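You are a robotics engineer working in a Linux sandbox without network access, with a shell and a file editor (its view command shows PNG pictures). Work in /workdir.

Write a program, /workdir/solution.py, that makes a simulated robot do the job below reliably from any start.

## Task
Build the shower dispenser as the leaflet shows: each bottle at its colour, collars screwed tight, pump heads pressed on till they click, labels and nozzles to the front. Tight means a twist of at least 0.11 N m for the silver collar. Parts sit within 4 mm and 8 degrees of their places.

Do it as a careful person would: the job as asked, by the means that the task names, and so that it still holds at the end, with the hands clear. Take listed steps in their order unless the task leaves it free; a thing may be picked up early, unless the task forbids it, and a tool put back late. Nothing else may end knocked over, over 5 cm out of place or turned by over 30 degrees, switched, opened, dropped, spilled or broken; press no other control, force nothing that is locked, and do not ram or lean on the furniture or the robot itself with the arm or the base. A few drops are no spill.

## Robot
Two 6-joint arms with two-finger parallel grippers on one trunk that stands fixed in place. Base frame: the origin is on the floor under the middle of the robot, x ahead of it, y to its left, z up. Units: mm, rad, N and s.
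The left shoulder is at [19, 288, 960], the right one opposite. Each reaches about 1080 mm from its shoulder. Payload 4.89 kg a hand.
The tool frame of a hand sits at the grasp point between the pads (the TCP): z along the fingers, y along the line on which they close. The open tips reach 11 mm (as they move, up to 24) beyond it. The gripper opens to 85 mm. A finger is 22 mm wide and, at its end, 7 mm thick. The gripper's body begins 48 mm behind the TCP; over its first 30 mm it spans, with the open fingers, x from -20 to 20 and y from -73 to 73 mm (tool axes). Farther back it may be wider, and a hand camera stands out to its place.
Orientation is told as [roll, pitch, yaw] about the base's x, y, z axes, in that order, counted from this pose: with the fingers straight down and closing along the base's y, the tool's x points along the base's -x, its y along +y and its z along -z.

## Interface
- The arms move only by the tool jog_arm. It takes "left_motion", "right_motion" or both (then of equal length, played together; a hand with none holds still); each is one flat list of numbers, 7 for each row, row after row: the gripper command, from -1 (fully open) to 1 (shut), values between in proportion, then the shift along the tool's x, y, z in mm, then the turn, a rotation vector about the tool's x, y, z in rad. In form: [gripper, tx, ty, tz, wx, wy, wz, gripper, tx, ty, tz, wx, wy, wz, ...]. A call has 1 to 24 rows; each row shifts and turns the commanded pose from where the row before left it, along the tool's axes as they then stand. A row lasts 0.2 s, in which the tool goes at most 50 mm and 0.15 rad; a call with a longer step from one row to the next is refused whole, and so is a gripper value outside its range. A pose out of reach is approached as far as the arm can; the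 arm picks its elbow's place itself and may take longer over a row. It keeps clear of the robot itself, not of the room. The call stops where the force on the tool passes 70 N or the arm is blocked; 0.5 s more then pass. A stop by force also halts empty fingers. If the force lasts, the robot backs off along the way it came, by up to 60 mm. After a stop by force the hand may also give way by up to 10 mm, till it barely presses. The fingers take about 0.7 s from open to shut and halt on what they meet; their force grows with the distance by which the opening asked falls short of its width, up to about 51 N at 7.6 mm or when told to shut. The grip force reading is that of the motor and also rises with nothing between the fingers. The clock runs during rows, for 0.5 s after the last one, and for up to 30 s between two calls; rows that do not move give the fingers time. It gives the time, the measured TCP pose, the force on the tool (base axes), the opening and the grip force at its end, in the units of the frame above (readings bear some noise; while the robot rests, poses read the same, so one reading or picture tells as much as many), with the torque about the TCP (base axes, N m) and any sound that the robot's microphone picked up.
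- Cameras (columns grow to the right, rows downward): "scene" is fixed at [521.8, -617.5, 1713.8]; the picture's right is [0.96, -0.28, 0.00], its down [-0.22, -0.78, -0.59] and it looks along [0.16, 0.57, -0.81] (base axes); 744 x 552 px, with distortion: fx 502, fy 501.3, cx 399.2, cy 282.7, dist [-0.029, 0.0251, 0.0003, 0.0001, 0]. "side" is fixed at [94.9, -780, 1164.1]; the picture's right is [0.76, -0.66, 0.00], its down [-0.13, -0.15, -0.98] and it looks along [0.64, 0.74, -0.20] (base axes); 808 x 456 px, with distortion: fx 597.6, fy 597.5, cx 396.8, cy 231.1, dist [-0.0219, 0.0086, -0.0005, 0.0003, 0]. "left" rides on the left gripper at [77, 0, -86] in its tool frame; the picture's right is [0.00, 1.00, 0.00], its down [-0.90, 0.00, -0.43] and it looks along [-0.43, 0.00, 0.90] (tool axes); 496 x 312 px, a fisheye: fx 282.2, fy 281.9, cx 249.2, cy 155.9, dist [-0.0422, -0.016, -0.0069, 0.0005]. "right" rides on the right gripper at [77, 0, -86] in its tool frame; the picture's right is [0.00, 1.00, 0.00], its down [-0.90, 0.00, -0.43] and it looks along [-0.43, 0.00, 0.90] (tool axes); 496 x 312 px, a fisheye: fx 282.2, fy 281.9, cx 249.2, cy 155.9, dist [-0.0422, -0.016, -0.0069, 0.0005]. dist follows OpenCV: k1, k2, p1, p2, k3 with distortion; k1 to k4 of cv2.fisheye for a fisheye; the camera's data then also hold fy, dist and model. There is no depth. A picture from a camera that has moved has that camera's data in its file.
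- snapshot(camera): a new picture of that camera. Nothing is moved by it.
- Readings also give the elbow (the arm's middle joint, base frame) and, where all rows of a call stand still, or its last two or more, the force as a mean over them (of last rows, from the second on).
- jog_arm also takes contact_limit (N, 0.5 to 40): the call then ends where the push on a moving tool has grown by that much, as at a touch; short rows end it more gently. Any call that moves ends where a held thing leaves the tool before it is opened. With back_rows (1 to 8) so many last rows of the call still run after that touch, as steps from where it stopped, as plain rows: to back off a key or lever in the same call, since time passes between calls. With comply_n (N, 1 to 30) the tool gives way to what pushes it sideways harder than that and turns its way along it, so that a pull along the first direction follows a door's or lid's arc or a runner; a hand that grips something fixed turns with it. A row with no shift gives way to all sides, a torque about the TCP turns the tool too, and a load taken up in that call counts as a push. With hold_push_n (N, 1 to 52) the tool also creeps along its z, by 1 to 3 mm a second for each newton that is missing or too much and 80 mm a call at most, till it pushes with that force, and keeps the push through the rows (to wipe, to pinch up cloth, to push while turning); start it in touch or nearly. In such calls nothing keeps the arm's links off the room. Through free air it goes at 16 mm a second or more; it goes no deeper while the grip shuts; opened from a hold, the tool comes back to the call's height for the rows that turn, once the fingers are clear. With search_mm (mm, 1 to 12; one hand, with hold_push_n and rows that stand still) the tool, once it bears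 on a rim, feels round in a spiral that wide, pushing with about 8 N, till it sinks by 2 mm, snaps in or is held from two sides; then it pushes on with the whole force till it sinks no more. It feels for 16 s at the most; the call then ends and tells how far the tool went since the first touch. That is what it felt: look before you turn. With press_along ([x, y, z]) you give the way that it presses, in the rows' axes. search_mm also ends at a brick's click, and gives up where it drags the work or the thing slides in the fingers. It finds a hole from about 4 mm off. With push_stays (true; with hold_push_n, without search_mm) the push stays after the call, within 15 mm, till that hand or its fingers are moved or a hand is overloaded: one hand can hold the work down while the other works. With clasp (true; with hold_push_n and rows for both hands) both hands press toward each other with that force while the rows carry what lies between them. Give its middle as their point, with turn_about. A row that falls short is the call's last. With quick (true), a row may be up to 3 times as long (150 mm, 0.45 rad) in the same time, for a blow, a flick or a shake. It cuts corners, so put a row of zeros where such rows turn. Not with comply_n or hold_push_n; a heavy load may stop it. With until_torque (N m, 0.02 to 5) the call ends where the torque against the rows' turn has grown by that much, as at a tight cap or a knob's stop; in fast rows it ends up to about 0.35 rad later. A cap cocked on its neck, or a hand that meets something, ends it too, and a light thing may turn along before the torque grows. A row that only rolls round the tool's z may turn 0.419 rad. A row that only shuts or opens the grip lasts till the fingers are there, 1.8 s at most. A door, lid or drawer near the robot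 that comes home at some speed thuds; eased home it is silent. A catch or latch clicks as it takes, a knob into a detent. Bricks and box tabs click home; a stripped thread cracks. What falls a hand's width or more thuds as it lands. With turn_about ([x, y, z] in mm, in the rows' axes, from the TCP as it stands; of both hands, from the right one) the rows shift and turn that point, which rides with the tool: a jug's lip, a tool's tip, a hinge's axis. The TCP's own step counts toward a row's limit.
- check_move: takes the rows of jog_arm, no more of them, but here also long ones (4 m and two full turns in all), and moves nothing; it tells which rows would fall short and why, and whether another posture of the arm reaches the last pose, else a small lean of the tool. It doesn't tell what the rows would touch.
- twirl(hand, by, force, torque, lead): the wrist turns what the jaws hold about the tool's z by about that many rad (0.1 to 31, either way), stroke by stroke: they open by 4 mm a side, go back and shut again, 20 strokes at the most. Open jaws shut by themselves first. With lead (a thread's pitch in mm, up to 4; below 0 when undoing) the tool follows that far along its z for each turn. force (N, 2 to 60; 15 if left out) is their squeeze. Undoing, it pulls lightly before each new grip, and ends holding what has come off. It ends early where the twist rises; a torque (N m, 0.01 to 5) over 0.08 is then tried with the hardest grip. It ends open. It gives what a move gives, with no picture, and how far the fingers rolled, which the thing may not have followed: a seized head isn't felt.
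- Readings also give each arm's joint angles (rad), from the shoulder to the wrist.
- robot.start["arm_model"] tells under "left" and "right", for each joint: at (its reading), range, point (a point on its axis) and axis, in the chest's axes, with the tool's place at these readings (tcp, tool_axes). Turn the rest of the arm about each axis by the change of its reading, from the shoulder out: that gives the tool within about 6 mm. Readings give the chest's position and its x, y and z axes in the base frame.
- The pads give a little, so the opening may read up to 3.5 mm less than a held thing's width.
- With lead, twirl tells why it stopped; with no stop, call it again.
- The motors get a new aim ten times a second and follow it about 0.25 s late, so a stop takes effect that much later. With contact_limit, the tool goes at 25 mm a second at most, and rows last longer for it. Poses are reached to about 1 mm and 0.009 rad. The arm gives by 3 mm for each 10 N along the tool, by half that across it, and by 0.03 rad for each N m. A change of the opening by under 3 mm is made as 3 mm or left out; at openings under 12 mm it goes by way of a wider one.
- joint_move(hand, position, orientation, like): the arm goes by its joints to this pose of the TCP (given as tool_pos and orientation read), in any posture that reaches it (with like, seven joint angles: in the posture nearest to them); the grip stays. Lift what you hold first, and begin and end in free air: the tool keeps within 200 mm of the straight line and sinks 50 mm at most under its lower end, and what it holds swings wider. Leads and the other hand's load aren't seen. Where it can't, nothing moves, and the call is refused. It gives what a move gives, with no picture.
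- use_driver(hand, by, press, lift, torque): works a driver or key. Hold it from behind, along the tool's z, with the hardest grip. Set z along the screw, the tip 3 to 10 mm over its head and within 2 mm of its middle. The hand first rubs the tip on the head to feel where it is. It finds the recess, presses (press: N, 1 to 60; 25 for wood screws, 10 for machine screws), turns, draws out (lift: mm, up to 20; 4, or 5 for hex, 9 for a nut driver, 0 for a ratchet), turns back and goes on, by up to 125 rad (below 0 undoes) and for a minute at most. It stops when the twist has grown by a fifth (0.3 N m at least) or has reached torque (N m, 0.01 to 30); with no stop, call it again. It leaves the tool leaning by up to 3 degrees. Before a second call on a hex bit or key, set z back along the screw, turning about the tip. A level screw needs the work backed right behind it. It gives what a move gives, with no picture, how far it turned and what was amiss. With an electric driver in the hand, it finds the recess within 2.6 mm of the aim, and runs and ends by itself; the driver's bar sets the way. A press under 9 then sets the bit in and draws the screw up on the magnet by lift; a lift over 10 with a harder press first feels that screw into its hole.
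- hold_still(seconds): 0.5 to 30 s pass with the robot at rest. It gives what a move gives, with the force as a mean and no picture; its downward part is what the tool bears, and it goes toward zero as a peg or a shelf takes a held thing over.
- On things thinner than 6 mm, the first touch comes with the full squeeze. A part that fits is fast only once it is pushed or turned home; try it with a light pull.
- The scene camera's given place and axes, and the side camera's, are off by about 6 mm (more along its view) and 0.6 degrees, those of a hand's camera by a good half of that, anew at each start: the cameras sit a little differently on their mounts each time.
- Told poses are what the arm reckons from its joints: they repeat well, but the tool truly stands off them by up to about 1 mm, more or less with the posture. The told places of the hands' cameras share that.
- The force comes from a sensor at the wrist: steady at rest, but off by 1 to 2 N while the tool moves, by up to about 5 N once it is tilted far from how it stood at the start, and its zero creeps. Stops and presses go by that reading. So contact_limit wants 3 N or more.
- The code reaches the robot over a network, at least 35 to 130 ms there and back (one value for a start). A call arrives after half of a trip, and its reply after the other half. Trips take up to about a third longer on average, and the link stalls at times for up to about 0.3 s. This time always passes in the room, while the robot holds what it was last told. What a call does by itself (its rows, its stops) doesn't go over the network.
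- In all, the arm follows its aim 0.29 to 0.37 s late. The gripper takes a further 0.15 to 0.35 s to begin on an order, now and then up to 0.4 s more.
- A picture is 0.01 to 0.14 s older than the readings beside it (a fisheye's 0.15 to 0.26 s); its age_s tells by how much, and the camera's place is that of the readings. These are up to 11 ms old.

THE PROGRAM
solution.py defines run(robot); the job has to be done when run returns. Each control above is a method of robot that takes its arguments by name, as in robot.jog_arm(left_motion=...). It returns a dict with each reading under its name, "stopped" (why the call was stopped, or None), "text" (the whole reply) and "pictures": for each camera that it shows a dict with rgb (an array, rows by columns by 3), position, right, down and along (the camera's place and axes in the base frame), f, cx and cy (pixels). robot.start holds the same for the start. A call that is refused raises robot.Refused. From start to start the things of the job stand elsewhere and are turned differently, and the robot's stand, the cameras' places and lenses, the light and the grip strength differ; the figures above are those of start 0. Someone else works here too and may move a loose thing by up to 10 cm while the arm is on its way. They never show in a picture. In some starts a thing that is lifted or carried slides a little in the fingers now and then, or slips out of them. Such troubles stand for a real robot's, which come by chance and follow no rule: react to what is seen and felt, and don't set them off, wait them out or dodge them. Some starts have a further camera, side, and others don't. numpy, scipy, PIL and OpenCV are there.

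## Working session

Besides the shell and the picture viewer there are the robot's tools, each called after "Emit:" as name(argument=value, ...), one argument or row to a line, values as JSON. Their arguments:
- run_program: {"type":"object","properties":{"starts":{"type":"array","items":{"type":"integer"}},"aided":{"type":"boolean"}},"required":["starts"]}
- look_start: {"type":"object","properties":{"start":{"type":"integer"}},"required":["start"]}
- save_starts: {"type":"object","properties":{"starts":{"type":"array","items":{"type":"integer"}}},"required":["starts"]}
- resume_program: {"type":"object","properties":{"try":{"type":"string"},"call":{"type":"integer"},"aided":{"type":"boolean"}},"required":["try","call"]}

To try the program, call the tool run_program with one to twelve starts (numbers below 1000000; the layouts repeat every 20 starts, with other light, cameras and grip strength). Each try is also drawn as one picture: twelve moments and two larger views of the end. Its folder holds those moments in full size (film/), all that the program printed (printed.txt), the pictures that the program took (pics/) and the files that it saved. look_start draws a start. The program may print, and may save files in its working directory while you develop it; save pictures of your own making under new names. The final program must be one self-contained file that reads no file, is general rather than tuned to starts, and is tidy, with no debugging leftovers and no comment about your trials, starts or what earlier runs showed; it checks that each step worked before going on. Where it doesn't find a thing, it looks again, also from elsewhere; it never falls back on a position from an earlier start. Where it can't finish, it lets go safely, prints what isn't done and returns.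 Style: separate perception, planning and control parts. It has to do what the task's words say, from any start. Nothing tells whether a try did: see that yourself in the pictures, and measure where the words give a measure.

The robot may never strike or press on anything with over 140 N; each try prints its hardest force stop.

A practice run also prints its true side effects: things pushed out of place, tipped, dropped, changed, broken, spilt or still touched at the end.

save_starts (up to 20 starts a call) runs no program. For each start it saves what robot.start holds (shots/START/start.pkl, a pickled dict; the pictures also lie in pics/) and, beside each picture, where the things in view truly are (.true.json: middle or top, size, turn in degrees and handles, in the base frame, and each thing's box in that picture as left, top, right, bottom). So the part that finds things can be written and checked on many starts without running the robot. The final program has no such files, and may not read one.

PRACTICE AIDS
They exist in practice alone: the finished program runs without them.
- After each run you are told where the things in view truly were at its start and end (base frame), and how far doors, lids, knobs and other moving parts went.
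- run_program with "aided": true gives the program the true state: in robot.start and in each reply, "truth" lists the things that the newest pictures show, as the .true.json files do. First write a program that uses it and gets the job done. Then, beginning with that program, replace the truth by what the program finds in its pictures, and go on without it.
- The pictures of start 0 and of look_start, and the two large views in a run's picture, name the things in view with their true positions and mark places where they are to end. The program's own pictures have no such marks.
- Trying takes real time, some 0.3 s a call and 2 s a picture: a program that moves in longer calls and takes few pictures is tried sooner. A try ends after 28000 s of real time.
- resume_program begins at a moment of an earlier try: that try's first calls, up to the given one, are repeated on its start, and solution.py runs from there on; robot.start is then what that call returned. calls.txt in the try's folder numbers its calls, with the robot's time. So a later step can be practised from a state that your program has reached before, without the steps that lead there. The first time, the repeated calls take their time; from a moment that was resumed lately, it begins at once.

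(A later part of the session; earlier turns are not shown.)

```bash
cd /workdir && cat src/4_control.py
```

```text
# ======================================================================================
# Control: one arm
# ======================================================================================

class Upset(Trouble):
    """A step has to be begun anew."""


class Lost(Upset):
    """The part in work is not where it was believed to be."""


class Arm:
    """Moves one arm and keeps its latest readings."""
    ROWS_PER_CALL, ROLL_RANGE = 24, 2.8

    def __init__(self, robot, side):
        self.robot, self.side = robot, side
        self.command, self.held, self.held_width, self.clicked = -1.0, None, 0.0, False
        self._read(robot.start)
        self.reach = Reach(robot.start, side)
        self.camera = Camera(robot.start["pictures"][side], self.pose)

    def _read(self, reply):
        roll_pitch_yaw = Rotation.from_euler("xyz", reply[self.side + "_orientation"])
        self.pose = frame(reply[self.side + "_tool_pos"], roll_pitch_yaw.as_rotvec()) @ FINGERS_DOWN
        self.opening = reply[self.side + "_grip_width"]
        self.force, self.moment = (np.array(reply[self.side + name]) for name in ("_wrist_force", "_moment"))
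        self.stopped = reply["stopped"]
        self.clicked |= any(sound in str(reply.get("heard")) for sound in ("snap", "click"))

    def play(self, steps, **options):
        """Runs steps of a shift and a turn in the tool's axes; tells whether they were stopped."""
        for first in range(0, len(steps), self.ROWS_PER_CALL):
            rows = [float(value) for step in steps[first:first + self.ROWS_PER_CALL] for value in (self.command, *step)]
            self._read(self.robot.jog_arm(**{self.side + "_motion": rows}, **options))
            self._check_hold()
            if self.stopped:
                return True
        return False

    def _check_hold(self):
        if self.held and (self.opening < self.held_width - 7 or "left the tool" in str(self.stopped)):
            part, self.held = self.held, None
            part.put(part.pose)
            raise Lost(f"the {part.kind.name} slipped out of the fingers")

    def _steps(self, poses):
        return [np.r_[(inverse(a) @ b)[:3, 3], turn_between(a, b)] for a, b in zip([self.pose] + poses, poses)]

    def move(self, *goals, step=40.0):
        """Goes through free air in straight lines, with a pause at each goal."""
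        poses = []
        for start, goal in zip((self.pose,) + goals, goals):
            poses += straight_way(start, goal, self.reach, step) + [goal] * 2
        if self.play(self._steps(poses + poses[-1:])):
            raise Trouble(f"the {self.side} arm was stopped on its way: {self.stopped}")

    def travel(self, goal, height, step=40.0):
        """Goes to goal, crossing at the given height at least."""
        corners = [at_height(pose, height) for pose in (self.pose, goal) if pose[2, 3] < height - 1]
        self.move(*corners, goal, step=step)

    def approach(self, goal, beyond=0.0):
        """Goes slowly to goal and on downward by beyond; tells whether it met something."""
        way = goal[:3, 3] - self.pose[:3, 3]
        near, end = shifted(goal, -unit(way) * min(np.linalg.norm(way), 9)), shifted(goal, -beyond * EZ)
        poses = straight_way(self.pose, near, self.reach, 5.0) + straight_way(near, end, self.reach, 3.0)
        return self.play(self._steps(poses + [end] * 2), contact_limit=6.0)

    def back_off(self, distance):
        self.move(backed(self.pose, distance), step=25.0)

    def press(self, travel, force, after_click=0.0):
        """Presses ahead ever harder, up to the travel or the force, which a click lowers; then eases off."""
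        start, unloaded, asked, gone, push = self.pose, self.force, 0.0, 0.0, 0.0
        while push < (after_click if self.clicked else force) and gone < travel and asked - gone < 42:
            if self.play([(0, 0, 2.5, 0, 0, 0)]):
                return
            asked, gone, push = asked + 2.5, (inverse(start) @ self.pose)[2, 3], (unloaded - self.force) @ start[:3, 2]
        self.play([(0, 0, gone - asked, 0, 0, 0), np.zeros(6)])

    def drag(self, goal):
        """Pulls what the fingers grip slowly over the counter, as far toward goal as it goes with ease."""
        self.play(self._steps(straight_way(self.pose, goal, self.reach, 5.0, 0.04) + [goal] * 2), contact_limit=20.0)

    @property
    def roll_left(self):
        """How far the hand can still turn clockwise."""
        return self.reach.roll(self.pose) + self.ROLL_RANGE

    def roll(self, angle, rate=0.4, lead=0.0, **options):
        """Turns the hand clockwise, as seen from behind, going forward by lead for each turn."""
        count = int(abs(angle) / rate) + 1
        step = np.array([0, 0, lead / (2 * np.pi), 0, 0, 1]) * angle / count
        return self.play([step] * count + [np.zeros(6)] * 2, **options)

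    def set_opening(self, opening):
        command = float(np.clip(1 - 2 * opening / FULLY_OPEN, -1, 1))
        if command != self.command:
            self.command = command
            self.play([np.zeros(6)])

    def release(self):
        """Lets go of the held part, which then counts as lying where it is."""
        part, self.held = self.held, None
        part.put(part.pose)
        self.set_opening(self.opening + 14)

    def look(self):
        picture = self.robot.snapshot(camera=self.side)["pictures"][self.side]
        held = self.held and (self.held.kind.solids, self.held.pose)
        return View(self.camera, picture["rgb"], self.pose, self.opening, held)


# ======================================================================================
# Control: finding, taking and placing parts
# ======================================================================================

class Handling:
    """What either hand does with any part."""
    FREE_HEIGHT, LOOK_HEIGHT = 190.0, 230.0  # of the TCP over the counter
    PROBES = ((0, 0), (1.6, 0), (-1.6, 0), (0, 1.6), (0, -1.6), (3.2, 0), (-3.2, 0))  # across and along the closing line

    def __init__(self, scene):
        self.scene = scene

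    def go(self, arm, goal):
        """Travels over all that stands on the counter, or with a load over all that is in its way."""
        if arm.held:
            height = self.carrying_height(arm, goal)
            goal = at_height(goal, max(goal[2, 3], height))
        else:
            height = self.scene.counter + self.FREE_HEIGHT
        arm.travel(arm.reach.pulled_in(goal), height)

    def carrying_height(self, arm, goal):
        load = np.vstack([skin(arm.held.kind, arm.held.local), [(-12, 0, 24), (12, 0, 24)]])
        points = np.vstack([load @ tool[:3, :3].T for tool in (arm.pose, goal)])
        radius = np.linalg.norm(points[:, :2], axis=1).max() + 15 + 100 * (max(lean(arm.pose), lean(goal)) > 0.2)
        margin = 22 if arm.held.kind in BOTTLES.values() else 8  # the heavy bottles may slide down in the fingers
        return self.scene.passing_height(arm.pose[:3, 3], goal[:3, 3], radius) + margin - points[:, 2].min()

    # ---- Looking ----

    def look_from(self, arm, poses):
        views = []
        for pose in poses:
            self.go(arm, pose)
            views.append(arm.look())
        return views

    def look_round(self, arm, point, yaws=(0.0, 0.9, -0.9), height=LOOK_HEIGHT):
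        """Pictures of a place from several sides."""
        if not arm.held:
            arm.set_opening(FULLY_OPEN)
        return self.look_from(arm, [viewpoint(point, self.scene.counter + height, yaw, height / 6) for yaw in yaws])

    def find(self, arm, kind, near):
        """Looks for one more loose part of a kind: near a point, then round there and all over the work."""
        scene = self.scene
        ring = [near + offset for offset in ((-70, 0, 0), (0, 170, 0), (0, -170, 0))]
        for centre in [near] + ring + [part.pose[:3, 3] for part in scene.boards + [scene.caddy]]:
            if arm.reach.spare(viewpoint(centre, scene.counter + self.LOOK_HEIGHT, 0)) > -100:
                for candidate in scene.sight_stray(self.look_round(arm, centre), kind, centre, (130, 170), 2):
                    part = self.examine(arm, kind, candidate.middle)
                    if part:
                        return part
        return None

    def examine(self, arm, kind, point):
        """Looks closely for a part of a kind at a point; adds it to the scene if it is there."""
        scene = self.scene
        top = max(scene.passing_height(point, point, 100), scene.counter + (110 if kind.width > 35 else 60))
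        views = self.look_round(arm, point, (1.2, 0.0, -1.2), top + 45 - scene.counter)
        for part in scene.sight_stray(views, kind, point, (20, 20), 1):
            scene.parts.append(part)
            if kind in BOTTLES.values() and tilt(part.pose) < 0.02:
                self.find_label(arm, part, views)
            return part
        return None

    def find_label(self, arm, bottle, views):
        """Turns the bottle's frame so that its label is its front, looking from more sides as needed."""
        for yaw in (1.9, -1.9, 1.3, -1.3, None):
            faced = face_label(views, bottle.kind, bottle.pose, self.scene.blockers(bottle.pose, bottle))
            if faced is not None:
                bottle.put(faced)
                return
            if yaw is not None:
                views = views + self.look_round(arm, bottle.pose[:3, 3], [yaw])

    def confirm(self, view, part):
        """Corrects the pose of a part that is still about where it was; tells whether it is."""
        fit = self.scene.refit([view], part)
        if fit.support > Scene.STILL_THERE:
            part.put(fit.pose, part.carrier)
        return fit.support > Scene.STILL_THERE

    def find_again(self, arm, part):
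        """Finds the caddy or a board, with all that is on it, after it may have been moved."""
        before, fits = part.pose, []
        for offset in ((0, 0, 0), (-80, 0, 0), (0, 90, 0), (0, -90, 0)):
            centre = before[:3, 3] + offset
            views = self.look_round(arm, centre)
            for pose in rough_places(views, part.marks, upright(0, 0, self.scene.counter), np.pi, centre, (130, 130), 3):
                part.put(pose @ upright(0, 0, 0, np.pi * (abs(wrap(heading(pose) - heading(before))) > np.pi / 2)))
                fits.append((self.scene.refit(views, part, reach=6.0), views))
            best, views = max(fits, key=lambda entry: entry[0].support)
            if best.support > Scene.FOUND:
                break
        if best.support < Scene.STILL_THERE:
            part.put(before)
            raise Trouble(f"the {part.kind.name} was not found again")
        part.put(best.pose)
        return views

    # ---- Taking and placing ----

    def take(self, arm, part, grasp):
        """Takes a part as planned, after a close look at it."""
        part.put(grasp.pose, part.carrier)
        arm.set_opening(grasp.opening)
        self.go(arm, GraspPlanner.hover(part, part.pose @ grasp.grip))
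        if not self.confirm(arm.look(), part.carrier or part):
            raise Lost(f"the {part.kind.name} is not where it was")
        tool = part.pose @ grasp.grip
        hover = GraspPlanner.hover(part, tool)
        arm.move(backed(hover, -15))
        blocked = arm.approach(tool) and arm.pose[2, 3] > tool[2, 3] + 2
        if not blocked and self.lies_between_fingers(arm, part):
            arm.set_opening(0)
            if -4.5 < arm.opening - grasp.width < 2:
                slip = (inverse(arm.pose) @ tool)[:3, 3] * (1, 0, 1)
                part.local, part.carrier = frame(slip) @ grasp.held, arm
                arm.held, arm.held_width = part, arm.opening
                return
            arm.set_opening(grasp.opening)
        self.scene.misses.append(tool)
        arm.move(hover)
        raise Lost(f"the {part.kind.name} could not be taken")

    def lies_between_fingers(self, arm, part):
        seen = part.carrier or part
        fit = self.scene.refit([arm.look()], seen)
        return fit.edges < 30 or fit.support > 0.3 and apart(fit.pose, seen.pose) < 4.5

    def check_grip(self, arm, view, doubted):
        """Corrects the held part's pose where the picture shows that it has slid."""
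        part, (across, closing, along) = arm.held, arm.pose[:3, :3].T
        pinch = place(inverse(part.pose), place(arm.pose, 16 * EZ))
        free = freedoms([2 * across] + [3 * along] * (part.kind not in (COLLAR, HEAD)),
                        [0.08 * closing] + [0.4 * along] * (part.kind is HEAD), pinch)
        marks = {COLLAR.name: COLLAR.top, PUMP.name: PUMP.strays[0].marks}.get(part.kind.name, part.kind.marks)
        fit = fit_marks([view.unladen()], marks, part.pose, free, reach=6.0)
        slid = apart(fit.pose, part.pose)
        if doubted and fit.support > 0.5 and slid > 1.5 or fit.support > 0.65 and slid > 3 and part.kind is not PUMP:
            part.put(fit.pose, arm)
        elif fit.support > 0.6 and part.kind is HEAD:
            part.put(part.pose @ upright(0, 0, 0, wrap(heading(fit.pose) - heading(part.pose))), arm)

    @staticmethod
    def holding_at(arm, pose):
        """The tool pose that brings the held part to a pose."""
        return pose @ inverse(arm.held.local)

    def lower_into(self, arm, pose, slack):
        """Lowers the held part till it rests, probing round where it catches; tells whether it came to the pose."""
        aimed, height = self.holding_at(arm, pose), arm.pose[2, 3]
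        for offset in self.PROBES:
            tool = shifted(aimed, place(upright(0, 0, 0, heading(aimed)), (*offset, 0)))
            arm.move(*[at_height(arm.pose, height)] * any(offset), at_height(tool, height))
            touched = arm.approach(tool, beyond=8.0)
            above, height = arm.pose[2, 3] - tool[2, 3], arm.pose[2, 3] + 3
            if not touched or not slack < above < slack + 24:
                return touched and above <= slack
        return False

    @staticmethod
    def let_go(arm):
        """Releases the held part and draws the fingers back till they are clear of it."""
        part = arm.held
        arm.release()
        arm.back_off(35 - place(inverse(arm.pose), skin(part.kind, part.pose))[:, 2].min())

    def set_down(self, arm, pose):
        """Sets the held part down on a free place."""
        tool = self.holding_at(arm, pose)
        self.go(arm, shifted(tool, 20 * EZ))
        if arm.pose[2, 3] > tool[2, 3] + 40 and arm.held.kind is not PUMP:
            arm.move(shifted(tool, 30 * EZ), step=25.0)
        arm.approach(tool, beyond=8.0)
        arm.back_off(1.5)
        self.let_go(arm)
```

```bash
cd /workdir && sed -n 1,270p src/5_job.py
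```

```text
# ======================================================================================
# The job, in the leaflet's order
# ======================================================================================

# How a part goes in. landing: where it first rests, in the caddy's frame. below: the parts at which
# it is aimed. peek: the shift from which those can be seen past it. slack: how much higher it may
# come to rest. finish: what is done with it from there on.
Fitting = namedtuple("Fitting", "kind landing below peek slack finish")


class Job(Handling):
    """Builds the dispenser: one arm sets in the bottles and the plate, the other the rest."""
    ATTEMPTS, ROOM = 12, 70.0
    SEATED, TIGHT = 0.11, 0.185  # N m: at which a collar is felt to seat, and to which it is tightened
    GRIP_PRESS, TIP_PRESS = 21.0, 54.0  # N: the most with which a head is pressed in the grip, and by the finger tips
    LEVEL_PRESS = 21.0  # N: with which a head that has clicked is set level

    def __init__(self, robot):
        super().__init__(Scene())
        self.arms = [Arm(robot, side) for side in ("left", "right")]
        self.bottle_arm = self.pump_arm = self.bottle_board = self.pump_board = None
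        self.work_place = self.taken_from = None
        self.survey_views, self.colours, self.stacks = [], [], {pocket: [] for pocket in range(3)}

    def steps(self):
        return [("surveying the counter", self.survey), ("setting out the caddy", self.set_out_caddy),
                ("the bottles", self.fit_bottles), ("the lock plate", self.fit_plate), ("the pumps", self.fit_pumps),
                ("the collars", self.fit_collars), ("the pump heads", self.fit_heads)]

    def other(self, arm):
        return self.arms[arm is self.arms[0]]

    @staticmethod
    def park(arm):
        arm.travel(tool_pose((480, arm.reach.base[1], 1150)), min(arm.pose[2, 3] + 160, 1060))

    def finish(self):
        """Sets down what is still held and takes both hands away."""
        for arm in self.arms:
            if arm.held:
                self.set_down(arm, self.taken_from)
            self.park(arm)

    # ---- Survey ----

    def survey(self):
        """Finds the boards, calibrates the hand cameras and shares the work out between the arms."""
        scene = self.scene
        views = {arm: self.survey_side(arm) for arm in self.arms}
        between = np.mean([board.pose[:3, 3] for board in scene.boards], axis=0)
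        scene.counter = between[2]
        scene.counter = np.mean([self.calibrate_camera(arm, views[arm], between) for arm in self.arms])
        for arm, board in zip(self.arms, scene.boards):
            board.put(at_height(board.pose, scene.counter))
            board.put(scene.refit(views[arm], board, reach=9.0).pose)
        bottles = [sum(len(scene.sight_upright(views[arm], kind, board.pose[:3, 3], 1)) for kind in BOTTLES.values())
                   for arm, board in zip(self.arms, scene.boards)]
        order = 1 if bottles[0] >= bottles[1] else -1
        (self.bottle_arm, self.pump_arm), (self.bottle_board, self.pump_board) = self.arms[::order], scene.boards[::order]
        self.bottle_board.kind, self.pump_board.kind = BOTTLE_BOARD, PUMP_BOARD
        scene.parts += [Part(PUMP, upright(x, HOLDER_ROW, PUMP_IN_HOLDER), self.pump_board) for x in BOARD_COLUMNS]
        scene.caddy = Part(CADDY, upright(*between[:2], scene.counter))
        self.survey_views = sum(views.values(), [])

    def survey_side(self, arm):
        views, side = [], arm.reach.outward
        for x, y in ((560, 330), (560, 170), (680, 300), (440, 300), (560, 520)):
            arm.travel(arm.reach.pulled_in(tool_pose((x, side * y, 1130))), 1100)
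            views.append(arm.look())
            board = None if len(views) < 2 else find_board(views, (650, side * 330), (220, 260), range(760, 940, 25))
            if board is not None:
                self.scene.boards.append(Part(BOARD, board))
                self.park(arm)
                return views
        raise Trouble(f"no board was found on the {arm.side}")

    def calibrate_camera(self, arm, views, between):
        """Adds pictures of the bare counter from several sides to views; gives the counter's height."""
        for offset in ((-20, 0, 0), (-60, 0, 0)):
            spot = arm.reach.pulled_in(tool_pose(between + offset + 215 * EZ))[:3, 3]
            views += self.look_from(arm, [viewpoint(spot, between[2] + height, yaw, back, pitch) for height, yaw, back, pitch
                                          in ((212, 0, 0, 0), (190, 1.5, 0, 0), (190, 0, 90, 0.6), (190, -1.5, 0, 0))])
            counter = calibrate(views, spot, between[2])
            if counter is not None:
                self.park(arm)
                return counter
        raise Trouble(f"the {arm.side} camera could not be calibrated")

    # ---- The caddy ----

    def set_out_caddy(self):
        """Stands the caddy between the boards with its tags toward the robot, and reads them."""
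        scene, caddy, views = self.scene, self.scene.caddy, self.survey_views
        work_place = self.work_place = plan_work_place(scene, self.bottle_arm.reach, self.pump_arm.reach)
        guesses = rough_places(views, CADDY.marks, upright(0, 0, scene.counter), np.pi, caddy.pose[:3, 3], (160, 200), 3)
        fit = max((fit_marks(views, CADDY.marks, guess, reach=6.0) for guess in guesses), key=lambda fit: fit.support)
        arm = max(self.arms, key=lambda arm: arm.reach.spare(tool_pose(fit.pose[:3, 3])))
        scene.parts.append(caddy)
        if fit.support > Scene.FOUND:
            caddy.put(fit.pose)
        else:
            views = self.find_again(arm, caddy)
        for _ in range(self.ATTEMPTS):
            self.colours = self.face_tags(views)
            handy = apart(caddy.pose, work_place) < 15 and abs(wrap(heading(caddy.pose) - heading(work_place))) < 0.12
            if handy and self.colours:
                self.park(arm)
                return
            try:
                arm = self.move_caddy(arm, work_place)
                views = self.look_from(arm, [viewpoint(work_place[:3, 3], scene.counter + 170, 0, 60, 0.3)])
                if not self.confirm(views[0], caddy):
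                    raise Lost("the caddy is not where it was put")
            except Upset as upset:
                print(f"Looking again: {upset}.")
                views = self.find_again(arm, caddy)
        raise Trouble("the caddy could not be set out with its tags in view")

    def face_tags(self, views):
        """Makes the caddy's front the side with the tags, or else the side that is turned away."""
        caddy = self.scene.caddy
        for side in sorted((caddy.pose @ upright(0, 0, 0, turn) for turn in (0, np.pi)), key=lambda pose: -pose[0, 1]):
            caddy.put(side)
            colours = read_tags(views, side)
            if colours:
                return colours
        return None

    def move_caddy(self, arm, goal):
        """Carries the caddy low to the goal, where there is room to turn it; gives the arm that did."""
        caddy = self.scene.caddy
        grasp = GraspPlanner(self.scene, arm.reach, caddy, goal).plan()
        if grasp is None:
            self.park(arm)
            arm = self.other(arm)
            grasp = self.plan_grasp(arm, caddy, goal)
        self.taken_from = caddy.pose
        self.take(arm, caddy, grasp)
        tool = self.holding_at(arm, goal)
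        height = tool[2, 3] + 35
        arm.travel(at_height(shifted(arm.pose, (tool - arm.pose)[:3, 3]), height), height, step=25.0)
        arm.move(at_height(tool, height))
        arm.approach(tool, beyond=8.0)
        self.let_go(arm)
        caddy.put(at_height(levelled(caddy.pose), self.scene.counter))
        return arm

    def slide_caddy(self, goal):
        """Slides the caddy to a goal with all that is in it; a bottle in it serves as the handle."""
        caddy = self.scene.caddy
        bottles = [stack[0] for stack in self.stacks.values() if stack]
        handle = min(bottles, key=lambda bottle: apart(bottle.pose, caddy.pose), default=caddy)
        width, height = handle.kind.width, POCKET_FLOOR + SHOULDER - 11 if bottles else CADDY.hold
        along = place(inverse(caddy.pose), handle.pose[:3, 3])[0]
        arm, grip = max(product(self.arms, [tool_pose((along, 0, height + tip_reach(width)), turn) for turn in (0, np.pi)]),
                        key=lambda option: min(option[0].reach.ease(pose @ option[1]) for pose in (caddy.pose, goal)))
        self.park(self.other(arm))
        arm.set_opening(width + 18)
        self.go(arm, backed(caddy.pose @ grip, 80))
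        if self.confirm(arm.look(), caddy) and not arm.approach(caddy.pose @ grip):
            arm.set_opening(0)
            arm.drag(goal @ grip)
            caddy.put(at_height(levelled(arm.pose @ inverse(grip)), self.scene.counter))
            arm.set_opening(width + 18)
        arm.back_off(80)
        self.find_again(arm, caddy)
        self.park(arm)

    def make_room(self):
        """Slides the caddy back from a part that has fallen against its front; False if it already stands back."""
        caddy, stood_back = self.scene.caddy, self.work_place @ frame(self.ROOM * EY)
        if apart(caddy.pose, stood_back) < 20:
            return False
        print("Sliding the caddy back to make room.")
        self.slide_caddy(stood_back)
        return True

    def out_of_reach(self, arm, fitting):
        """Tells whether the caddy has strayed so far that the arm can't bring a part in over its landing."""
        caddy = self.scene.caddy.pose
        over = caddy @ tool_pose((fitting.landing[0, 3], 0, 150 + max(fitting.kind.hold, 35)))
        return apart(caddy, self.work_place) > 15 and arm.reach.spare(over) < 4

    # ---- Building a part in ----

    @staticmethod
    def seat(pocket, height):
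        """A pose in the caddy's frame."""
        return upright((pocket - 1) * PITCH, 0, POCKET_FLOOR + height)

    def plan_grasp(self, arm, part, goal):
        grasp = GraspPlanner(self.scene, arm.reach, part, goal).plan()
        if grasp is None:
            raise Trouble(f"the {part.kind.name} or its place can't be got at")
        return grasp

    def effort(self, arm, part, landing):
        caddy = self.scene.caddy.pose
        grasp = GraspPlanner(self.scene, arm.reach, part, caddy @ landing).direct()
        return (100 if grasp is None else grasp.cost) + 0.05 * apart(part.pose, caddy)

    def choose(self, arm, fitting):
        """The loose part of the kind that is the handiest; it is looked for if none is known."""
        board = self.bottle_board if arm is self.bottle_arm else self.pump_board
        if not (self.scene.loose(fitting.kind) or self.find(arm, fitting.kind, board.pose[:3, 3])
                or self.make_room() and self.find(arm, fitting.kind, self.work_place[:3, 3])):
            raise Trouble(f"no {fitting.kind.name} was found")
        return min(self.scene.loose(fitting.kind), key=lambda part: self.effort(arm, part, fitting.landing))

    def build_in(self, arm, fitting):
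        """Brings a loose part to its landing and finishes it there; starts anew after an upset."""
        part = None
        for _ in range(self.ATTEMPTS):
            part = part or self.choose(arm, fitting)
            try:
                if part.carrier is self.scene.caddy or self.bring(arm, part, fitting):
                    fitting.finish(arm, part, fitting)
                    return part
                part = self.look_afresh(arm, part)
            except Upset as upset:
                print(f"Starting anew: {upset}.")
                part = self.recover(arm, part, fitting, isinstance(upset, Lost))
        raise Trouble(f"a {fitting.kind.name} could not be built in")

    def prepare(self, arm, part, fitting):
        """Plans a part's grasp, with the caddy slid into reach; None if the caddy had to be slid away from the part."""
        caddy, points = self.scene.caddy, skin(part.kind, part.pose)
        far = self.out_of_reach(arm, fitting)
        in_the_way = far and part.pose[2, 3] < caddy.pose[2, 3] + NECK_TOP and gap_to(CADDY.solids, self.work_place, points).min() < 10
        if far and not in_the_way:
            print("Sliding the caddy into reach.")
            self.slide_caddy(self.work_place)
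        planner = GraspPlanner(self.scene, arm.reach, part, None if in_the_way else caddy.pose @ fitting.landing)
        grasp, (along, ahead, up) = planner.plan(), place(inverse(caddy.pose), part.middle)
        cramped = grasp is None or planner.clearance(grasp.pose @ grasp.grip, grasp.opening) < 0 or self.scene.missed(part) > 1
        if cramped and abs(along) < 130 and -110 < ahead < -30 and up < SHOULDER and self.make_room():
            return None
        if grasp is None:
            raise Trouble(f"the {part.kind.name} or its place can't be got at")
        return grasp

    def bring(self, arm, part, fitting):
        """Takes a part to its landing and keeps hold of it; False if it has only been moved or freed for that."""
        caddy, grasp, self.taken_from = self.scene.caddy, self.prepare(arm, part, fitting), part.pose
        if grasp is None:
            return False
        self.take(arm, part, grasp)
        if grasp.stopover is not None:
            print(f"Setting the {part.kind.name} down to take it anew.")
            self.set_down(arm, grasp.stopover)
            return False
        for attempt in range(3):
            if self.lower_into(arm, self.aim(arm, fitting, attempt > 0), fitting.slack):
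                return True
            print(f"The {part.kind.name} did not go home.")
            arm.move(at_height(arm.pose, self.carrying_height(arm, arm.pose)), step=20.0)
            self.find_again(arm, caddy)
        raise Upset(f"the {part.kind.name} would not go home")

    def aim(self, arm, fitting, doubted):
        """Brings the held part near its landing and looks; gives where the landing lies on the parts below."""
        caddy, landing = self.scene.caddy, fitting.landing
        for looks_left in (2, 1, 0):
            over = self.holding_at(arm, caddy.pose @ landing)
            over = at_height(over, self.carrying_height(arm, over))
            self.go(arm, shifted(over, caddy.pose[:3, :3] @ fitting.peek))
            view = arm.look()
            if self.confirm(view, caddy) and self.refine(view, fitting.below) or not looks_left:
```

```bash
cd /workdir && sed -n 270,520p src/5_job.py; cat dev/harness.py dev/droplab.py
```

```text
            if self.confirm(view, caddy) and self.refine(view, fitting.below) or not looks_left:
                break
            self.find_again(arm, caddy)
        if self.out_of_reach(arm, fitting):
            raise Upset("the caddy has been moved out of reach")
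        self.check_grip(arm, view, doubted)
        centre = np.mean([part.local[:3, 3] for part in fitting.below] or [landing[:3, 3]], axis=0)
        return caddy.pose @ shifted(landing, (centre - landing[:3, 3]) * (1, 1, 0))

    def refine(self, view, parts):
        """Corrects the places of built-in parts by their tops; tells whether those in view were there."""
        fits = [self.scene.refit([view], part, part.kind.top, freedoms([1.5 * EX, 1.5 * EY]), reach=2.5) for part in parts]
        for part, fit in zip(parts, fits):
            if fit.support > 0.5:
                part.put(fit.pose, self.scene.caddy)
        return max((fit.support for fit in fits if fit.edges), default=1) > 0.5

    def leave(self, arm, part, seat):
        """Lets go of a part that is now one with the caddy."""
        if arm.held:
            self.let_go(arm)
        part.local, part.carrier, part.marks = seat, self.scene.caddy, part.kind.marks

    def inspect(self, arm, part):
        """Looks, from more sides if need be, whether a part is at its place in the caddy; gives the views if so."""
        scene, views = self.scene, []
        side = heading(scene.caddy.pose) if part.kind is HEAD else 0.0
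        for turn in (0.0, 0.8, -0.8):
            views += self.look_from(arm, [viewpoint(part.pose[:3, 3], scene.counter + 200, side + turn, 0)])
            if not self.confirm(views[-1], scene.caddy) or turn < 0:
                views = self.find_again(arm, scene.caddy) + views[-1:]
            pose = scene.sight_seated(views, part)
            if pose is not None:
                part.put(pose, scene.caddy)
                return views
        return None

    def verify(self, arm, part):
        """Makes sure that a part has stayed at its place in the caddy; gives the views that show it."""
        views = self.inspect(arm, part)
        if not views:
            part.put(part.pose)
            raise Lost(f"the {part.kind.name} is not at its seat")
        return views

    # ---- Recovering ----

    def recover(self, arm, part, fitting, lost):
        """Frees the hand and gives the part as it now lies; None if it is not to be found."""
        scene = self.scene
        if arm.held:
            self.set_down(arm, self.taken_from)
            if part.kind is not PUMP or tilt(self.taken_from) > 0.02:
                return self.look_afresh(arm, part)
            part.put(self.taken_from, self.pump_board)
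        elif lost and not (self.in_holder(arm, part) if part.carrier else self.has_landed(arm, part, fitting.landing)):
            scene.parts.remove(part)
            return self.find(arm, part.kind, part.middle)
        return part

    def look_afresh(self, arm, part):
        self.scene.parts.remove(part)
        return self.examine(arm, part.kind, part.middle) or self.find(arm, part.kind, part.middle)

    def in_holder(self, arm, pump):
        """Finds the pump's board again; tells whether the pump is worth another try in its holder."""
        self.find_again(arm, pump.carrier)
        return self.scene.missed(pump) < 2

    def has_landed(self, arm, part, landing):
        """Tells whether a part that was lost near its landing has dropped on to it."""
        lost_at = part.pose
        if apart(lost_at, self.scene.caddy.pose @ landing) < 45:
            self.leave(arm, part, landing)
            if self.inspect(arm, part):
                if part.kind is COLLAR:
                    part.put(part.pose)
                    part.marks = COLLAR.top
                return True
        part.put(lost_at)
        return False

    # ---- Bottles and plate ----

    def fit_bottles(self):
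        arm, scene, centre = self.bottle_arm, self.scene, self.bottle_board.pose[:3, 3]
        views = self.look_round(arm, place(self.bottle_board.pose, 20 * EY))
        scene.parts = [part for part in scene.parts if part.kind not in BOTTLES.values()]
        bottles = [part for kind in BOTTLES.values() for part in scene.sight_upright(views, kind, centre, 1)]
        scene.sight_upright(views, PLATE, centre, 1)
        for bottle in bottles:
            self.find_label(arm, bottle, views)
        waiting = {pocket: Fitting(BOTTLES[colour], self.seat(pocket, 0), [], (0, 0, 0), 24, self.finish_bottle)
                   for pocket, colour in enumerate(self.colours)}
        while waiting:
            pocket = min(waiting, key=lambda pocket: min(
                [self.effort(arm, part, self.seat(pocket, 0)) for part in scene.loose(waiting[pocket].kind)], default=0))
            self.stacks[pocket].append(self.build_in(arm, waiting.pop(pocket)))

    def finish_bottle(self, arm, bottle, fitting):
        self.leave(arm, bottle, fitting.landing)
        views, front = self.verify(arm, bottle), bottle.pose
        self.find_label(arm, bottle, views)
        if abs(wrap(heading(bottle.pose) - heading(front))) > 0.1:
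            raise Upset(f"the label of the {bottle.kind.name} is not at the front")
        bottle.put(front, self.scene.caddy)

    def fit_plate(self):
        bottles = [stack[0] for stack in self.stacks.values()]
        self.build_in(self.bottle_arm, Fitting(PLATE, self.seat(1, SHOULDER), bottles, (0, -70, 10), 6, self.finish_plate))
        self.park(self.bottle_arm)

    def finish_plate(self, arm, plate, fitting):
        self.leave(arm, plate, fitting.landing)
        self.verify(arm, plate)
        plate.local = fitting.landing

    # ---- Pumps, collars and heads ----

    def top_each_bottle(self, kind, height, peek, slack, finish):
        """Builds a part in on each bottle, the farthest first, which leaves the hand most room."""
        for pocket in sorted(self.stacks, key=lambda pocket: -apart(self.stacks[pocket][0].pose, self.pump_board.pose)):
            stack = self.stacks[pocket]
            stack.append(self.build_in(self.pump_arm, Fitting(kind, self.seat(pocket, height), stack[-1:], peek, slack, finish)))

    def fit_pumps(self):
        centre = self.pump_board.pose[:3, 3]
        views = self.look_round(self.pump_arm, centre)
        self.confirm(views[0], self.pump_board)
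        for kind in (COLLAR, HEAD):
            self.scene.sight_upright(views, kind, centre, 3)
        self.top_each_bottle(PUMP, NECK_TOP - PUMP_FLANGE, (0, 0, 0), 10, self.finish_pump)

    def finish_pump(self, arm, pump, fitting):
        self.leave(arm, pump, centred_on(fitting.landing, fitting.below[0].local))
        self.verify(arm, pump)

    def fit_collars(self):
        self.top_each_bottle(COLLAR, COLLAR_SEAT + COLLAR_TRAVEL, (0, 15, 18), 5, self.finish_collar)

    def finish_collar(self, arm, collar, fitting):
        pump = fitting.below[0]
        self.screw_tight(arm, pump.pose)
        self.leave(arm, collar, centred_on(shifted(fitting.landing, -COLLAR_TRAVEL * EZ), pump.local))

    def screw_tight(self, arm, axis):
        """Screws the held collar down stroke by stroke, slowly near its seat, and tightens it."""
        turned, unloaded = 0.0, arm.moment[2]
        while turned < THREAD_ANGLE + 9:
            free_run = THREAD_ANGLE - 0.6 - turned
            fast = free_run > 0.1
            if arm.roll_left < (0.5 if fast else 1.7) or apart(arm.pose, axis) > 2.2:
                unloaded = self.regrip(arm, axis)
            before = arm.roll_left
            seated = arm.roll(min(before, free_run if fast else 1.2), 0.3 if fast else 0.06, THREAD_LEAD,
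                              until_torque=self.SEATED)
            tight = seated and self.tighten(arm, unloaded)
            turned += before - arm.roll_left
            if tight and turned < THREAD_ANGLE - 4:
                raise Trouble("a collar jammed before it was down")
            if tight:
                return
        raise Trouble("a collar did not get tight")

    def tighten(self, arm, unloaded):
        """Turns on in small steps; tells whether the twist then grew to tight."""
        twists = [0.0]
        while arm.roll_left > 0 and len(twists) < 24:
            arm.roll(0.025)
            twists.append(arm.moment[2] - unloaded)
            if np.mean(twists[-2:]) > self.TIGHT or twists[-1] > 1.3 * self.TIGHT:
                return True
        return False

    @staticmethod
    def regrip(arm, axis):
        """Opens the fingers a little, winds the wrist back over the axis and takes hold again; gives the unloaded twist."""
        part, arm.held = arm.held, None
        arm.set_opening(part.kind.width + 10)
        unloaded = arm.moment[2]
        arm.roll(arm.roll_left - 2 * arm.ROLL_RANGE)
        if apart(arm.pose, axis) > 1.2:
            arm.move(centred_on(arm.pose, axis))
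        unloaded = (unloaded + arm.moment[2]) / 2
        arm.set_opening(0)
        arm.held = part
        return unloaded

    def fit_heads(self):
        self.top_each_bottle(HEAD, HEAD_SEAT + HEAD_TRAVEL, (0, 15, 18), 7, self.finish_head)

    def finish_head(self, arm, head, fitting):
        """Presses a head on: in the grip as far as that holds, then with the finger tips, which also sets it level."""
        arm.clicked = False
        if arm.held:
            arm.press(HEAD_TRAVEL + 2, self.GRIP_PRESS)
        self.leave(arm, head, centred_on(shifted(fitting.landing, -HEAD_TRAVEL * EZ), fitting.below[0].local))
        if not (self.press_from_above(arm, head) or self.verify(arm, head) and self.press_from_above(arm, head)):
            raise Trouble("a pump head did not click home")
        self.true_up(arm, head)

    def press_from_above(self, arm, head):
        """Presses on a head's top with the shut fingers; tells whether it clicked or is right down."""
        home = head.pose @ tool_pose((0, 0, HEAD_HEIGHT + tip_reach(0)), np.pi / 2)
        self.go(arm, backed(home, HEAD_TRAVEL + 14))
        arm.set_opening(0)
        touched = arm.approach(home, beyond=3.0)
        if touched:
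            arm.press(HEAD_TRAVEL + 2, self.TIP_PRESS, self.LEVEL_PRESS)
        down = touched and abs(arm.pose[2, 3] - home[2, 3]) < 1.8
        arm.move(backed(home, HEAD_TRAVEL + 14), step=20.0)
        return arm.clicked or down

    def true_up(self, arm, head):
        """Looks where a seated head's nozzle points, and turns it to the front if it is off."""
        for _ in range(4):
            if not self.inspect(arm, head):
                raise Trouble("a pump head can't be made out on its pump")
            if abs(heading(head.local)) < 0.07:
                return
            print("Turning a nozzle to the front.")
            grips = [head.pose @ tool_pose((0, 0, HEAD.hold + tip_reach(HEAD.width)), side * np.pi / 2) for side in (1, -1)]
            tool = min(grips, key=lambda tool: abs(arm.reach.roll(tool) - heading(head.local) / 2))
            arm.set_opening(HEAD.width + 14)
            self.go(arm, backed(tool, 35))
            arm.approach(tool)
            arm.set_opening(0)
            arm.roll(heading(head.local), 0.1, until_torque=0.25)
            arm.set_opening(HEAD.width + 14)
            arm.back_off(45)
            head.local = upright(*head.local[:3, 3])
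            self.press_from_above(arm, head)
        raise Trouble("a nozzle could not be turned to the front")


def run(robot):
    job = Job(robot)
    steps = job.steps()
    try:
        while steps:
            steps[0][1]()
            steps.pop(0)
        print("The dispenser is built.")
    except (Trouble, robot.Refused) as trouble:
        print(f"Stopped: {trouble}. Not done: {', '.join(name for name, _ in steps)}.")
    try:
        job.finish()
    except (Trouble, robot.Refused) as trouble:
        print(f"The hands could not be taken clear: {trouble}.")


# ---------------- dev harness ----------------
import pickle, traceback, time as _time
np.set_printoptions(precision=1, suppress=True, linewidth=200)
_LOG = open('log.txt', 'w'); _S = {'n': 0, 'truth': None, 't': 0}
def _log(*a): print(f"{_S['t']:.0f}s", *a, file=_LOG, flush=True)
_print = print
def print(*a, **k):
    _print(*a, **k)
    if 'file' not in k: _log('PRINT', *a)
def _true(kind, pose):
    key = {'pump': 'white pump', 'pump head': 'head', 'lock plate': 'plate', 'board': 'board'}.get(kind.name, kind.name.split()[0])
    best = None
    for x in _S['truth'] or []:
        if key in x['name'] and 'size' in x and (key == 'board' or 'board' not in x['name']):
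            a = np.radians(x['yaw']); c = np.array(x['centre'])
            if key == 'head': c = c + 11.5 * np.array([-np.sin(a), np.cos(a), 0])
            c[2] = x['foot_top_z'][0]; d = pose[:3, 3] - c
            if tilt(pose) > .5 or x['tilt'] > 30: d = middle(kind, pose) - x['centre']
            per = kind.period or 1e-9
            if best is None or np.linalg.norm(d) < np.linalg.norm(best[:3]): best = np.r_[d, np.degrees((heading(pose) - a + per / 2) % per - per / 2), x['tilt']]
    return '' if best is None else f'err {best}'
def _wrap(cls, name, after):
    f = getattr(cls, name)
    def g(*a, **k):
        try: r = f(*a, **k)
        except Exception as e:
            if name in ('take', 'bring', 'inspect', 'screw_tight'): _log(name, 'RAISED', repr(e)[:150])
            raise
        try: after(r, *a, **k)
        except Exception: _log('logerr', traceback.format_exc())
        return r
    setattr(cls, name, g)
def _read(r, arm, reply):
    _S['t'] = reply['t']
    if reply.get('heard'): _log('heard', reply['heard'])
    if reply['stopped'] and 'changed by as much' not in str(reply['stopped']): _log('stopped', str(reply['stopped'])[:140])
_wrap(Arm, '_read', _read)
def _look(v, arm):
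    _S['n'] += 1
    tag = '-'.join([f.name for f in traceback.extract_stack() if f.name in ('survey', 'set_out_caddy', 'find', 'find_again', 'find_label', 'take', 'lies_between_fingers', 'aim', 'inspect', 'fit_bottles', 'fit_plate', 'fit_pumps', 'fit_collars', 'fit_heads', 'examine', 'true_up', 'slide_caddy')])
    job = _S['job']
    pickle.dump(dict(rgb=v.raw, tool=v.tool, w=v.opening, side=arm.side, truth=_S['truth'], cam=arm.camera.__dict__.copy(), counter=job.scene.counter, t=_S['t'],
                     held=arm.held and (arm.held.kind.name, arm.held.pose), boards=[b.pose for b in job.scene.boards],
                     parts=[(p.kind.name, p.pose, type(p.carrier).__name__) for p in job.scene.parts]), open(f"{_S['n']:03d}_{tag}.pkl", 'wb'))
_wrap(Arm, 'look', _look)
_wrap(Job, '__init__', lambda r, job, robot: _S.update(job=job))
_wrap(Scene, 'refit', lambda f, job, views, part, marks=None, *a, **k: _log(f"#{_S['n']} refit {part.kind.name}{' top' if marks else ''} sup {f.support:.2f} n{f.edges} d", (f.pose - part.pose)[:3, 3], f'{np.degrees(wrap(heading(f.pose) - heading(part.pose))):.1f}', _true(part.kind, f.pose)))
for _n in ('sight_upright', 'sight_stray'): _wrap(Scene, _n, lambda r, job, views, kind, *a, **k: _log(f"#{_S['n']} sight {kind.name}", [f'{p.pose[:3, 3]} {np.degrees(heading(p.pose)):.0f} t{np.degrees(tilt(p.pose)):.0f} ' + _true(kind, p.pose) for p in r]))
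_wrap(Handling, 'take', lambda r, job, arm, part, *a: _log(f'took {part.kind.name} w {arm.opening} yaw {np.degrees(heading(arm.pose)):.0f} lean {np.degrees(lean(arm.pose)):.0f} cost {a[0].cost:.0f} at', arm.pose[:3, 3]))
_cg = Handling.check_grip
def _check_grip(job, arm, view, doubted):
    before = arm.held.pose; _cg(job, arm, view, doubted); R = arm.pose[:3, :3]; after = arm.held.pose
    _log(f"#{_S['n']} grip {arm.held.kind.name} w {arm.opening} sup 1 d", (after - before)[:3, 3] @ R, np.degrees(before[:3, :3] @ turn_between(before, after) @ R), 'after', _true(arm.held.kind, after))
Handling.check_grip = _check_grip
_wrap(Handling, 'lower_into', lambda r, job, arm, pose, slack: _log('lowered', arm.held.kind.name, r, 'off', (arm.held.pose - pose)[:3, 3], 'F', arm.force))
_wrap(Arm, 'approach', lambda r, arm, goal, **k: r and arm.pose[2, 3] - goal[2, 3] > 4 and _log('FEEL caught at', (arm.pose - goal)[:3, 3], arm.force))
_wrap(Scene, 'sight_seated', lambda r, sc, views, part: _log(f"#{_S['n']} seated {part.kind.name}", 'NOT' if r is None else _true(part.kind, r)))
_wrap(Arm, 'roll', lambda r, arm, angle, *a, **k: angle > 0 and _log(f'roll {angle:.2f} -> {arm.reach.roll(arm.pose):.2f} z {arm.pose[2, 3]} F', arm.force, f'M {arm.moment[2]:.3f}', r))
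_wrap(Arm, 'press', lambda r, arm, t, f, *a: _log('pressed', f, arm.clicked, arm.pose[2, 3], arm.force))
_wrap(Job, 'survey', lambda r, job: _log('counter', job.scene.counter, [_true(BOARD, b.pose) for b in job.scene.boards]))
_wrap(Job, 'face_tags', lambda r, job, v: _log('tags', r, job.scene.caddy.pose[:3, 3], np.degrees(heading(job.scene.caddy.pose)).round()))
_ch = Arm._check_hold
def _check_hold(arm):
    part = arm.held
    try: _ch(arm)
    except Lost:
        _log('SLIP', part.kind.name, 'at', part.pose[:3, 3], 'from', _S['job'].taken_from[:3, 3], 'caddy', _S['job'].scene.caddy.pose[:3, 3]); raise
Arm._check_hold = _check_hold
_run = run
class _Spy:
    def __init__(s, robot): s._r = robot
    def __getattr__(s, k): return getattr(s._r, k)
    def snapshot(s, **k):
        reply = s._r.snapshot(**k); t = reply.get('truth')
        if t is not None: _S['truth'] = t['things'] if isinstance(t, dict) else t
        return reply
def run(robot):
    t0 = _time.time()
    try: _run(_Spy(robot))
    except Exception: _print(traceback.format_exc()[-900:]); _log(traceback.format_exc())
    _print(f"t {_S['t']:.0f} pics {_S['n']} real {_time.time() - t0:.0f}")

# ---------------- drop injection (practice only) ----------------
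_D = {'rows': None, 'rng': None, 'seen': [], 'notes': [], 'dropped': False}
_CHANCE = {'bottle': .3, 'plate': .5, 'pump': .45, 'collar': .45, 'head': .5}
def print(*a, **k):
    if 'file' in k: _print(*a, **k)
    else: _log('PRINT', *a)
_bring = Job.bring
def _bring_drop(job, arm, part, fitting):
    if not any(f is fitting for f in _D['seen']):
        _D['seen'].append(fitting)
        if _D['rng'].random() < _CHANCE[part.kind.name.split()[-1]]: _D['rows'] = int(_D['rng'].integers(1, 30))
    try: return _bring(job, arm, part, fitting)
    finally: _D['rows'] = None
Job.bring = _bring_drop
_play = Arm.play
def _play_drop(arm, steps, **options):
    k = _D['rows']
    if arm.held and k is not None and not options:
        if len(steps) <= k: _D['rows'] -= len(steps)
        else:
            _D['rows'] = None; _D['dropped'] = True
            if k > 20: _play(arm, steps[:k - 20]); steps, k = steps[k - 20:], 20
            wide = 1 - 2 * (arm.opening + 7) / 85
            rows = [(1, *s) for s in steps[:k]] + [(wide, *s) for s in (list(steps[k:k + 3]) + [np.zeros(6)] * 3)[:3]]
            arm._read(arm.robot.jog_arm(**{arm.side + '_motion': [float(v) for r in rows for v in r]}))
            _log('DROP', arm.held.kind.name, arm.held.pose[:3, 3], 'rows', k)
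            arm._read(arm.robot.jog_arm(**{arm.side + '_motion': [1., 0, 0, 0, 0, 0, 0]}))
            arm._check_hold(); _log('DROP failed'); _D['dropped'] = False
            raise Upset('no drop')
    return _play(arm, steps, **options)
Arm.play = _play_drop
_build_in = Job.build_in
def _build_in_lab(job, arm, fitting):
    _D['dropped'] = False; t0 = _S['t']
    if any(b is None for b in fitting.below): return None
    try: part = _build_in(job, arm, fitting); res = 'ok'
    except Trouble as t:
        part, res = None, 'FAIL ' + str(t)[:40]
        if arm.held: job.set_down(arm, job.taken_from)
    if _D['dropped'] or part is None:
        _D['notes'].append(f"{fitting.kind.name.split()[-1]}@{t0:.0f}+{_S['t'] - t0:.0f} {res}"); _log('RESULT', _D['notes'][-1])
    return part
Job.build_in = _build_in_lab
_top = Job.top_each_bottle
def _top_lab(job, *a):
    job.stacks = {k: s for k, s in job.stacks.items() if s and s[-1] is not None}
    _top(job, *a)
Job.top_each_bottle = _top_lab
_run2 = run
def run(robot):
    _D['rng'] = np.random.default_rng(int(abs(robot.start['left_tool_pos'][0]) * 10 + abs(robot.start['right_tool_pos'][1]) * 1e4) + _SEED)
    _run2(robot); _print('; '.join(_D['notes']))
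_SEED = 0
```

```bash
cd /workdir && cat dev/plan.py dev/sum.py dev/ed.py; time python dev/plan.py pump bottle head plate 2>&1 | tail -60
```

```text
exec(open('/workdir/dev/off.py').read())
start=pickle.load(open('/workdir/shots/7/start.pkl','rb'))
LAND={'pump':15.5,'collar':101,'pump head':128,'lock plate':85}
def scene_of(p):
    sc=Scene(); sc.counter=p['counter']; B=p['boards']; k=0 if B[0][1,3]>B[1][1,3] else 1
    sc.boards=[Part(BOTTLE_BOARD,B[0]),Part(PUMP_BOARD,B[1])]
    sc.parts=[Part(KINDS[n],T) for n,T,c in p['parts'] if c!='Arm']; sc.caddy=[q for q in sc.parts if q.kind is CADDY][0]; return sc
def chain(sc,reach,part,seat):
    s=''
    for _ in range(4):
        t0=time.time(); g=GraspPlanner(sc,reach,part,seat).plan()
        if not g: return s+'NONE'
        a=g.pose@g.grip; b=(seat if g.stopover is None else g.stopover)@inverse(g.held)
        s+=f"[c{g.cost:.0f} w{g.width:.0f} {np.degrees(heading(a)):.0f}/{np.degrees(lean(a)):.0f}>{np.degrees(heading(b)):.0f}/{np.degrees(lean(b)):.0f} {time.time()-t0:.0f}s"
        if g.stopover is None: return s+' seat]'
        s+=f" t{np.degrees(tilt(g.stopover)):.0f}] "; T=g.stopover
        if tilt(T)<.05: T=levelled(T)
        elif part.kind is PUMP: 
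            ax=np.arctan2(T[1,2],T[0,2]); m=middle(PUMP,T); T=upright(0,0,0,ax+np.pi/2)@frame(turn=1.49*EX); T=resting(PUMP,shifted(T,m-middle(PUMP,T)),sc.counter+8)
        part.put(T)
    return s+'LOOP'
if __name__=='__main__':
  cache=pickle.load(open('/tmp/strays.pkl','rb')) if os.path.exists('/tmp/strays.pkl') else {}
  for r in runs('010'):
    D=[(l.split('DROP ')[1].split(' [')[0],np.array(l.split('[')[1].split(']')[0].split(),float),int(l.split()[-1])) for l in open(f'/workdir/runs/{r.name}/log.txt') if 'DROP' in l]
    for name,to,n in D:
        if not any(name.endswith(w) for w in sys.argv[1:]): continue
        kind=KINDS[name]; sc=scene_of(r[n]); reach=Reach(start,r[n]['side'])
        if (r.name,n) not in cache: cache[r.name,n]=[q.pose for q in sc.sight_stray([r[n-k]['v'] for k in (0,1,2)],kind,to,(130,170),1)]
        for T in cache[r.name,n]:
            part=Part(kind,T); sc.parts.append(part)
            print(r.name[-2:],n,name[-6:],part.middle.round(),f't{np.degrees(tilt(part.pose)):.0f} ax{np.degrees(np.arctan2(part.pose[1,2],part.pose[0,2])):.0f}',chain(sc,reach,part,sc.caddy.pose@upright(0,0,10+LAND.get(name,0))),flush=True)
  pickle.dump(cache,open('/tmp/strays.pkl','wb'))
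#!/usr/bin/env python
# dev/sum.py RUNPREFIX : short digest of logs
import sys,glob,re
import numpy as np
for d in sorted(glob.glob(f'/workdir/runs/{sys.argv[1]}_start*'),key=lambda d:int(d.split('start')[-1])):
    print('==',d.split('/')[-1])
    try: L=open(d+'/log.txt').read().splitlines()
    except Exception: print('no log'); continue
    for l in L:
        show=any(k in l for k in ('PRINT','RAISED','FEEL','logerr','Error','False off','pressed False','thud','crack','SLIP'))
        if ' stopped ' in l and 'torque grew' not in l: show=True
        m=re.search(r'err \[([^\]]*)\]',l)
        if m and (' refit ' in l or ' grip ' in l) and 'board' not in l:
            e=np.array(m.group(1).split(),float); sup=float(re.search(r'sup (\S+)',l).group(1))
            if np.hypot(*e[:2])>2.6 or abs(e[2])>3.5 or abs(e[3])>4 or e[4]>4 or (sup<.55 and ' refit ' in l and ' n0 ' not in l): show=True
        if show: print(re.sub(r'\s+',' ',l).replace('[ ','[').replace(' ]',']')[:170])
import re
def sub(path, old, new, count=1):
    s = open(path).read()
    assert s.count(old) >= 1, (path, old[:60])
    assert count != 1 or s.count(old) == 1, ('many', path, old[:60])
    open(path, 'w').write(s.replace(old, new))
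def between(path, start, end, new):
    s = open(path).read()
    i = s.index(start); j = s.index(end, i) if end else len(s)
    open(path, 'w').write(s[:i] + new + s[j:])
G, P, L, C, J = ['/workdir/src/' + n for n in ('1_geometry.py', '2_perception.py', '3_planning.py', '4_control.py', '5_job.py')]
46 23  plate [557. 177. 855.] t24 ax89 [c1 w40 -38/24>-91/0 0s seat]
46 28 bottle [620. 309. 871.] t90 ax9 [c88 w45 9/0>-158/0 0s t90] [c37 w45 -157/36>-0/54 0s t0] [c2 w45 -90/0>89/0 0s seat]
46 41 p head [546.  -3. 848.] t178 ax-4 [c88 w23 26/46>-68/46 1s t90] [c48 w23 112/54>45/36 1s t0] [c25 w23 176/0>14/0 0s seat]
46 51 pump [ 625. -184.  855.] t86 ax-27 [c90 w21 -27/20>135/16 1s t90] [c80 w21 135/0>135/5 1s t90] [c80 w21 -45/0>22/5 1s t90] [c38 w21 22/46>179/39 0s seat]
46 56 p head [546.  -3. 848.] t178 ax-16 [c88 w23 -136/54>-135/36 1s t90] [c38 w23 45/36>-135/54 0s t0] [c13 w23 -152/0>28/0 0s seat]
46 66 pump [ 624. -184.  855.] t86 ax-27 [c81 w21 -27/20>112/16 0s t90] [c38 w21 -68/36>179/50 0s seat]
46 71 p head [ 593. -222.  855.] t0 ax0 [c1 w23 61/0>-1/0 0s seat]
47 23  plate [543. 317. 853.] t9 ax-92 [c129 w40 23/46>-180/48 1s t90] [c82 w40 -0/36>0/35 1s t90] [c82 w40 -0/36>0/36 0s t90] [c82 w40 -0/36>0/36 0s t90] LOOP
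47 28 bottle [549. 260. 873.] t84 ax92 [c74 w45 92/54>-0/30 0s t0] [c2 w45 -90/0>89/0 0s seat]
47 33 bottle [625. 173. 868.] t80 ax75 [c37 w45 75/36>-0/44 0s t0] [c2 w45 -90/0>89/0 0s seat]
47 41 p head [ 544. -148.  855.] t0 ax0 [c3 w23 115/0>-1/0 0s seat]
47 51 pump [ 587. -202.  856.] t86 ax38 [c92 w21 -142/54>-90/51 0s t90] [c45 w21 -90/36>179/50 0s seat]
47 56 p head [ 514. -175.  855.] t0 ax0 [c4 w23 106/0>14/0 0s seat]
47 66 pump [ 587. -123.  848.] t92 ax55 [c127 w21 55/36>0/38 0s t90] [c81 w21 -0/20>158/15 0s t90] [c38 w21 -23/46>179/40 0s seat]
47 71 p head [ 527. -150.  858.] t8 ax50 [c33 w23 -130/0>22/8 1s t0] [c8 w23 -151/0>14/0 0s seat]
51 23  plate [529. 444. 837.] t2 ax-79 [c14 w40 -90/2>-90/0 0s seat]
51 33 bottle [539. 330. 871.] t83 ax-76 [c41 w45 -75/36>22/47 0s t0] [c2 w45 -67/0>90/0 0s seat]
51 47 pump [555. -29. 854.] t102 ax-117 [c83 w21 -117/20>158/8 0s t90] [c44 w21 -23/36>-180/50 0s seat]
51 54 pump [555. -29. 852.] t101 ax-118 [c84 w21 -118/20>158/9 0s t90] [c44 w21 -22/36>-180/50 0s seat]
52 23  plate [518. 246. 841.] t10 ax177 [c1 w40 -56/10>-90/0 0s seat]
52 28 bottle [581. 269. 869.] t92 ax-22 [c80 w45 158/0>0/2 0s t90] [c37 w45 0/36>158/54 0s t0] [c10 w45 68/0>-90/0 0s seat]
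52 41 p head [ 616. -143.  855.] t0 ax0 [c17 w23 13/0>-29/0 0s seat]
52 51 pump [ 702. -159.  856.] t82 ax128 [c77 w21 -52/36>179/46 0s seat]
52 62 pump [ 705. -163.  856.] t84 ax127 [c83 w21 -53/36>180/49 0s seat]
real	0m14.498s
user	0m16.033s
sys	0m0.252s
```

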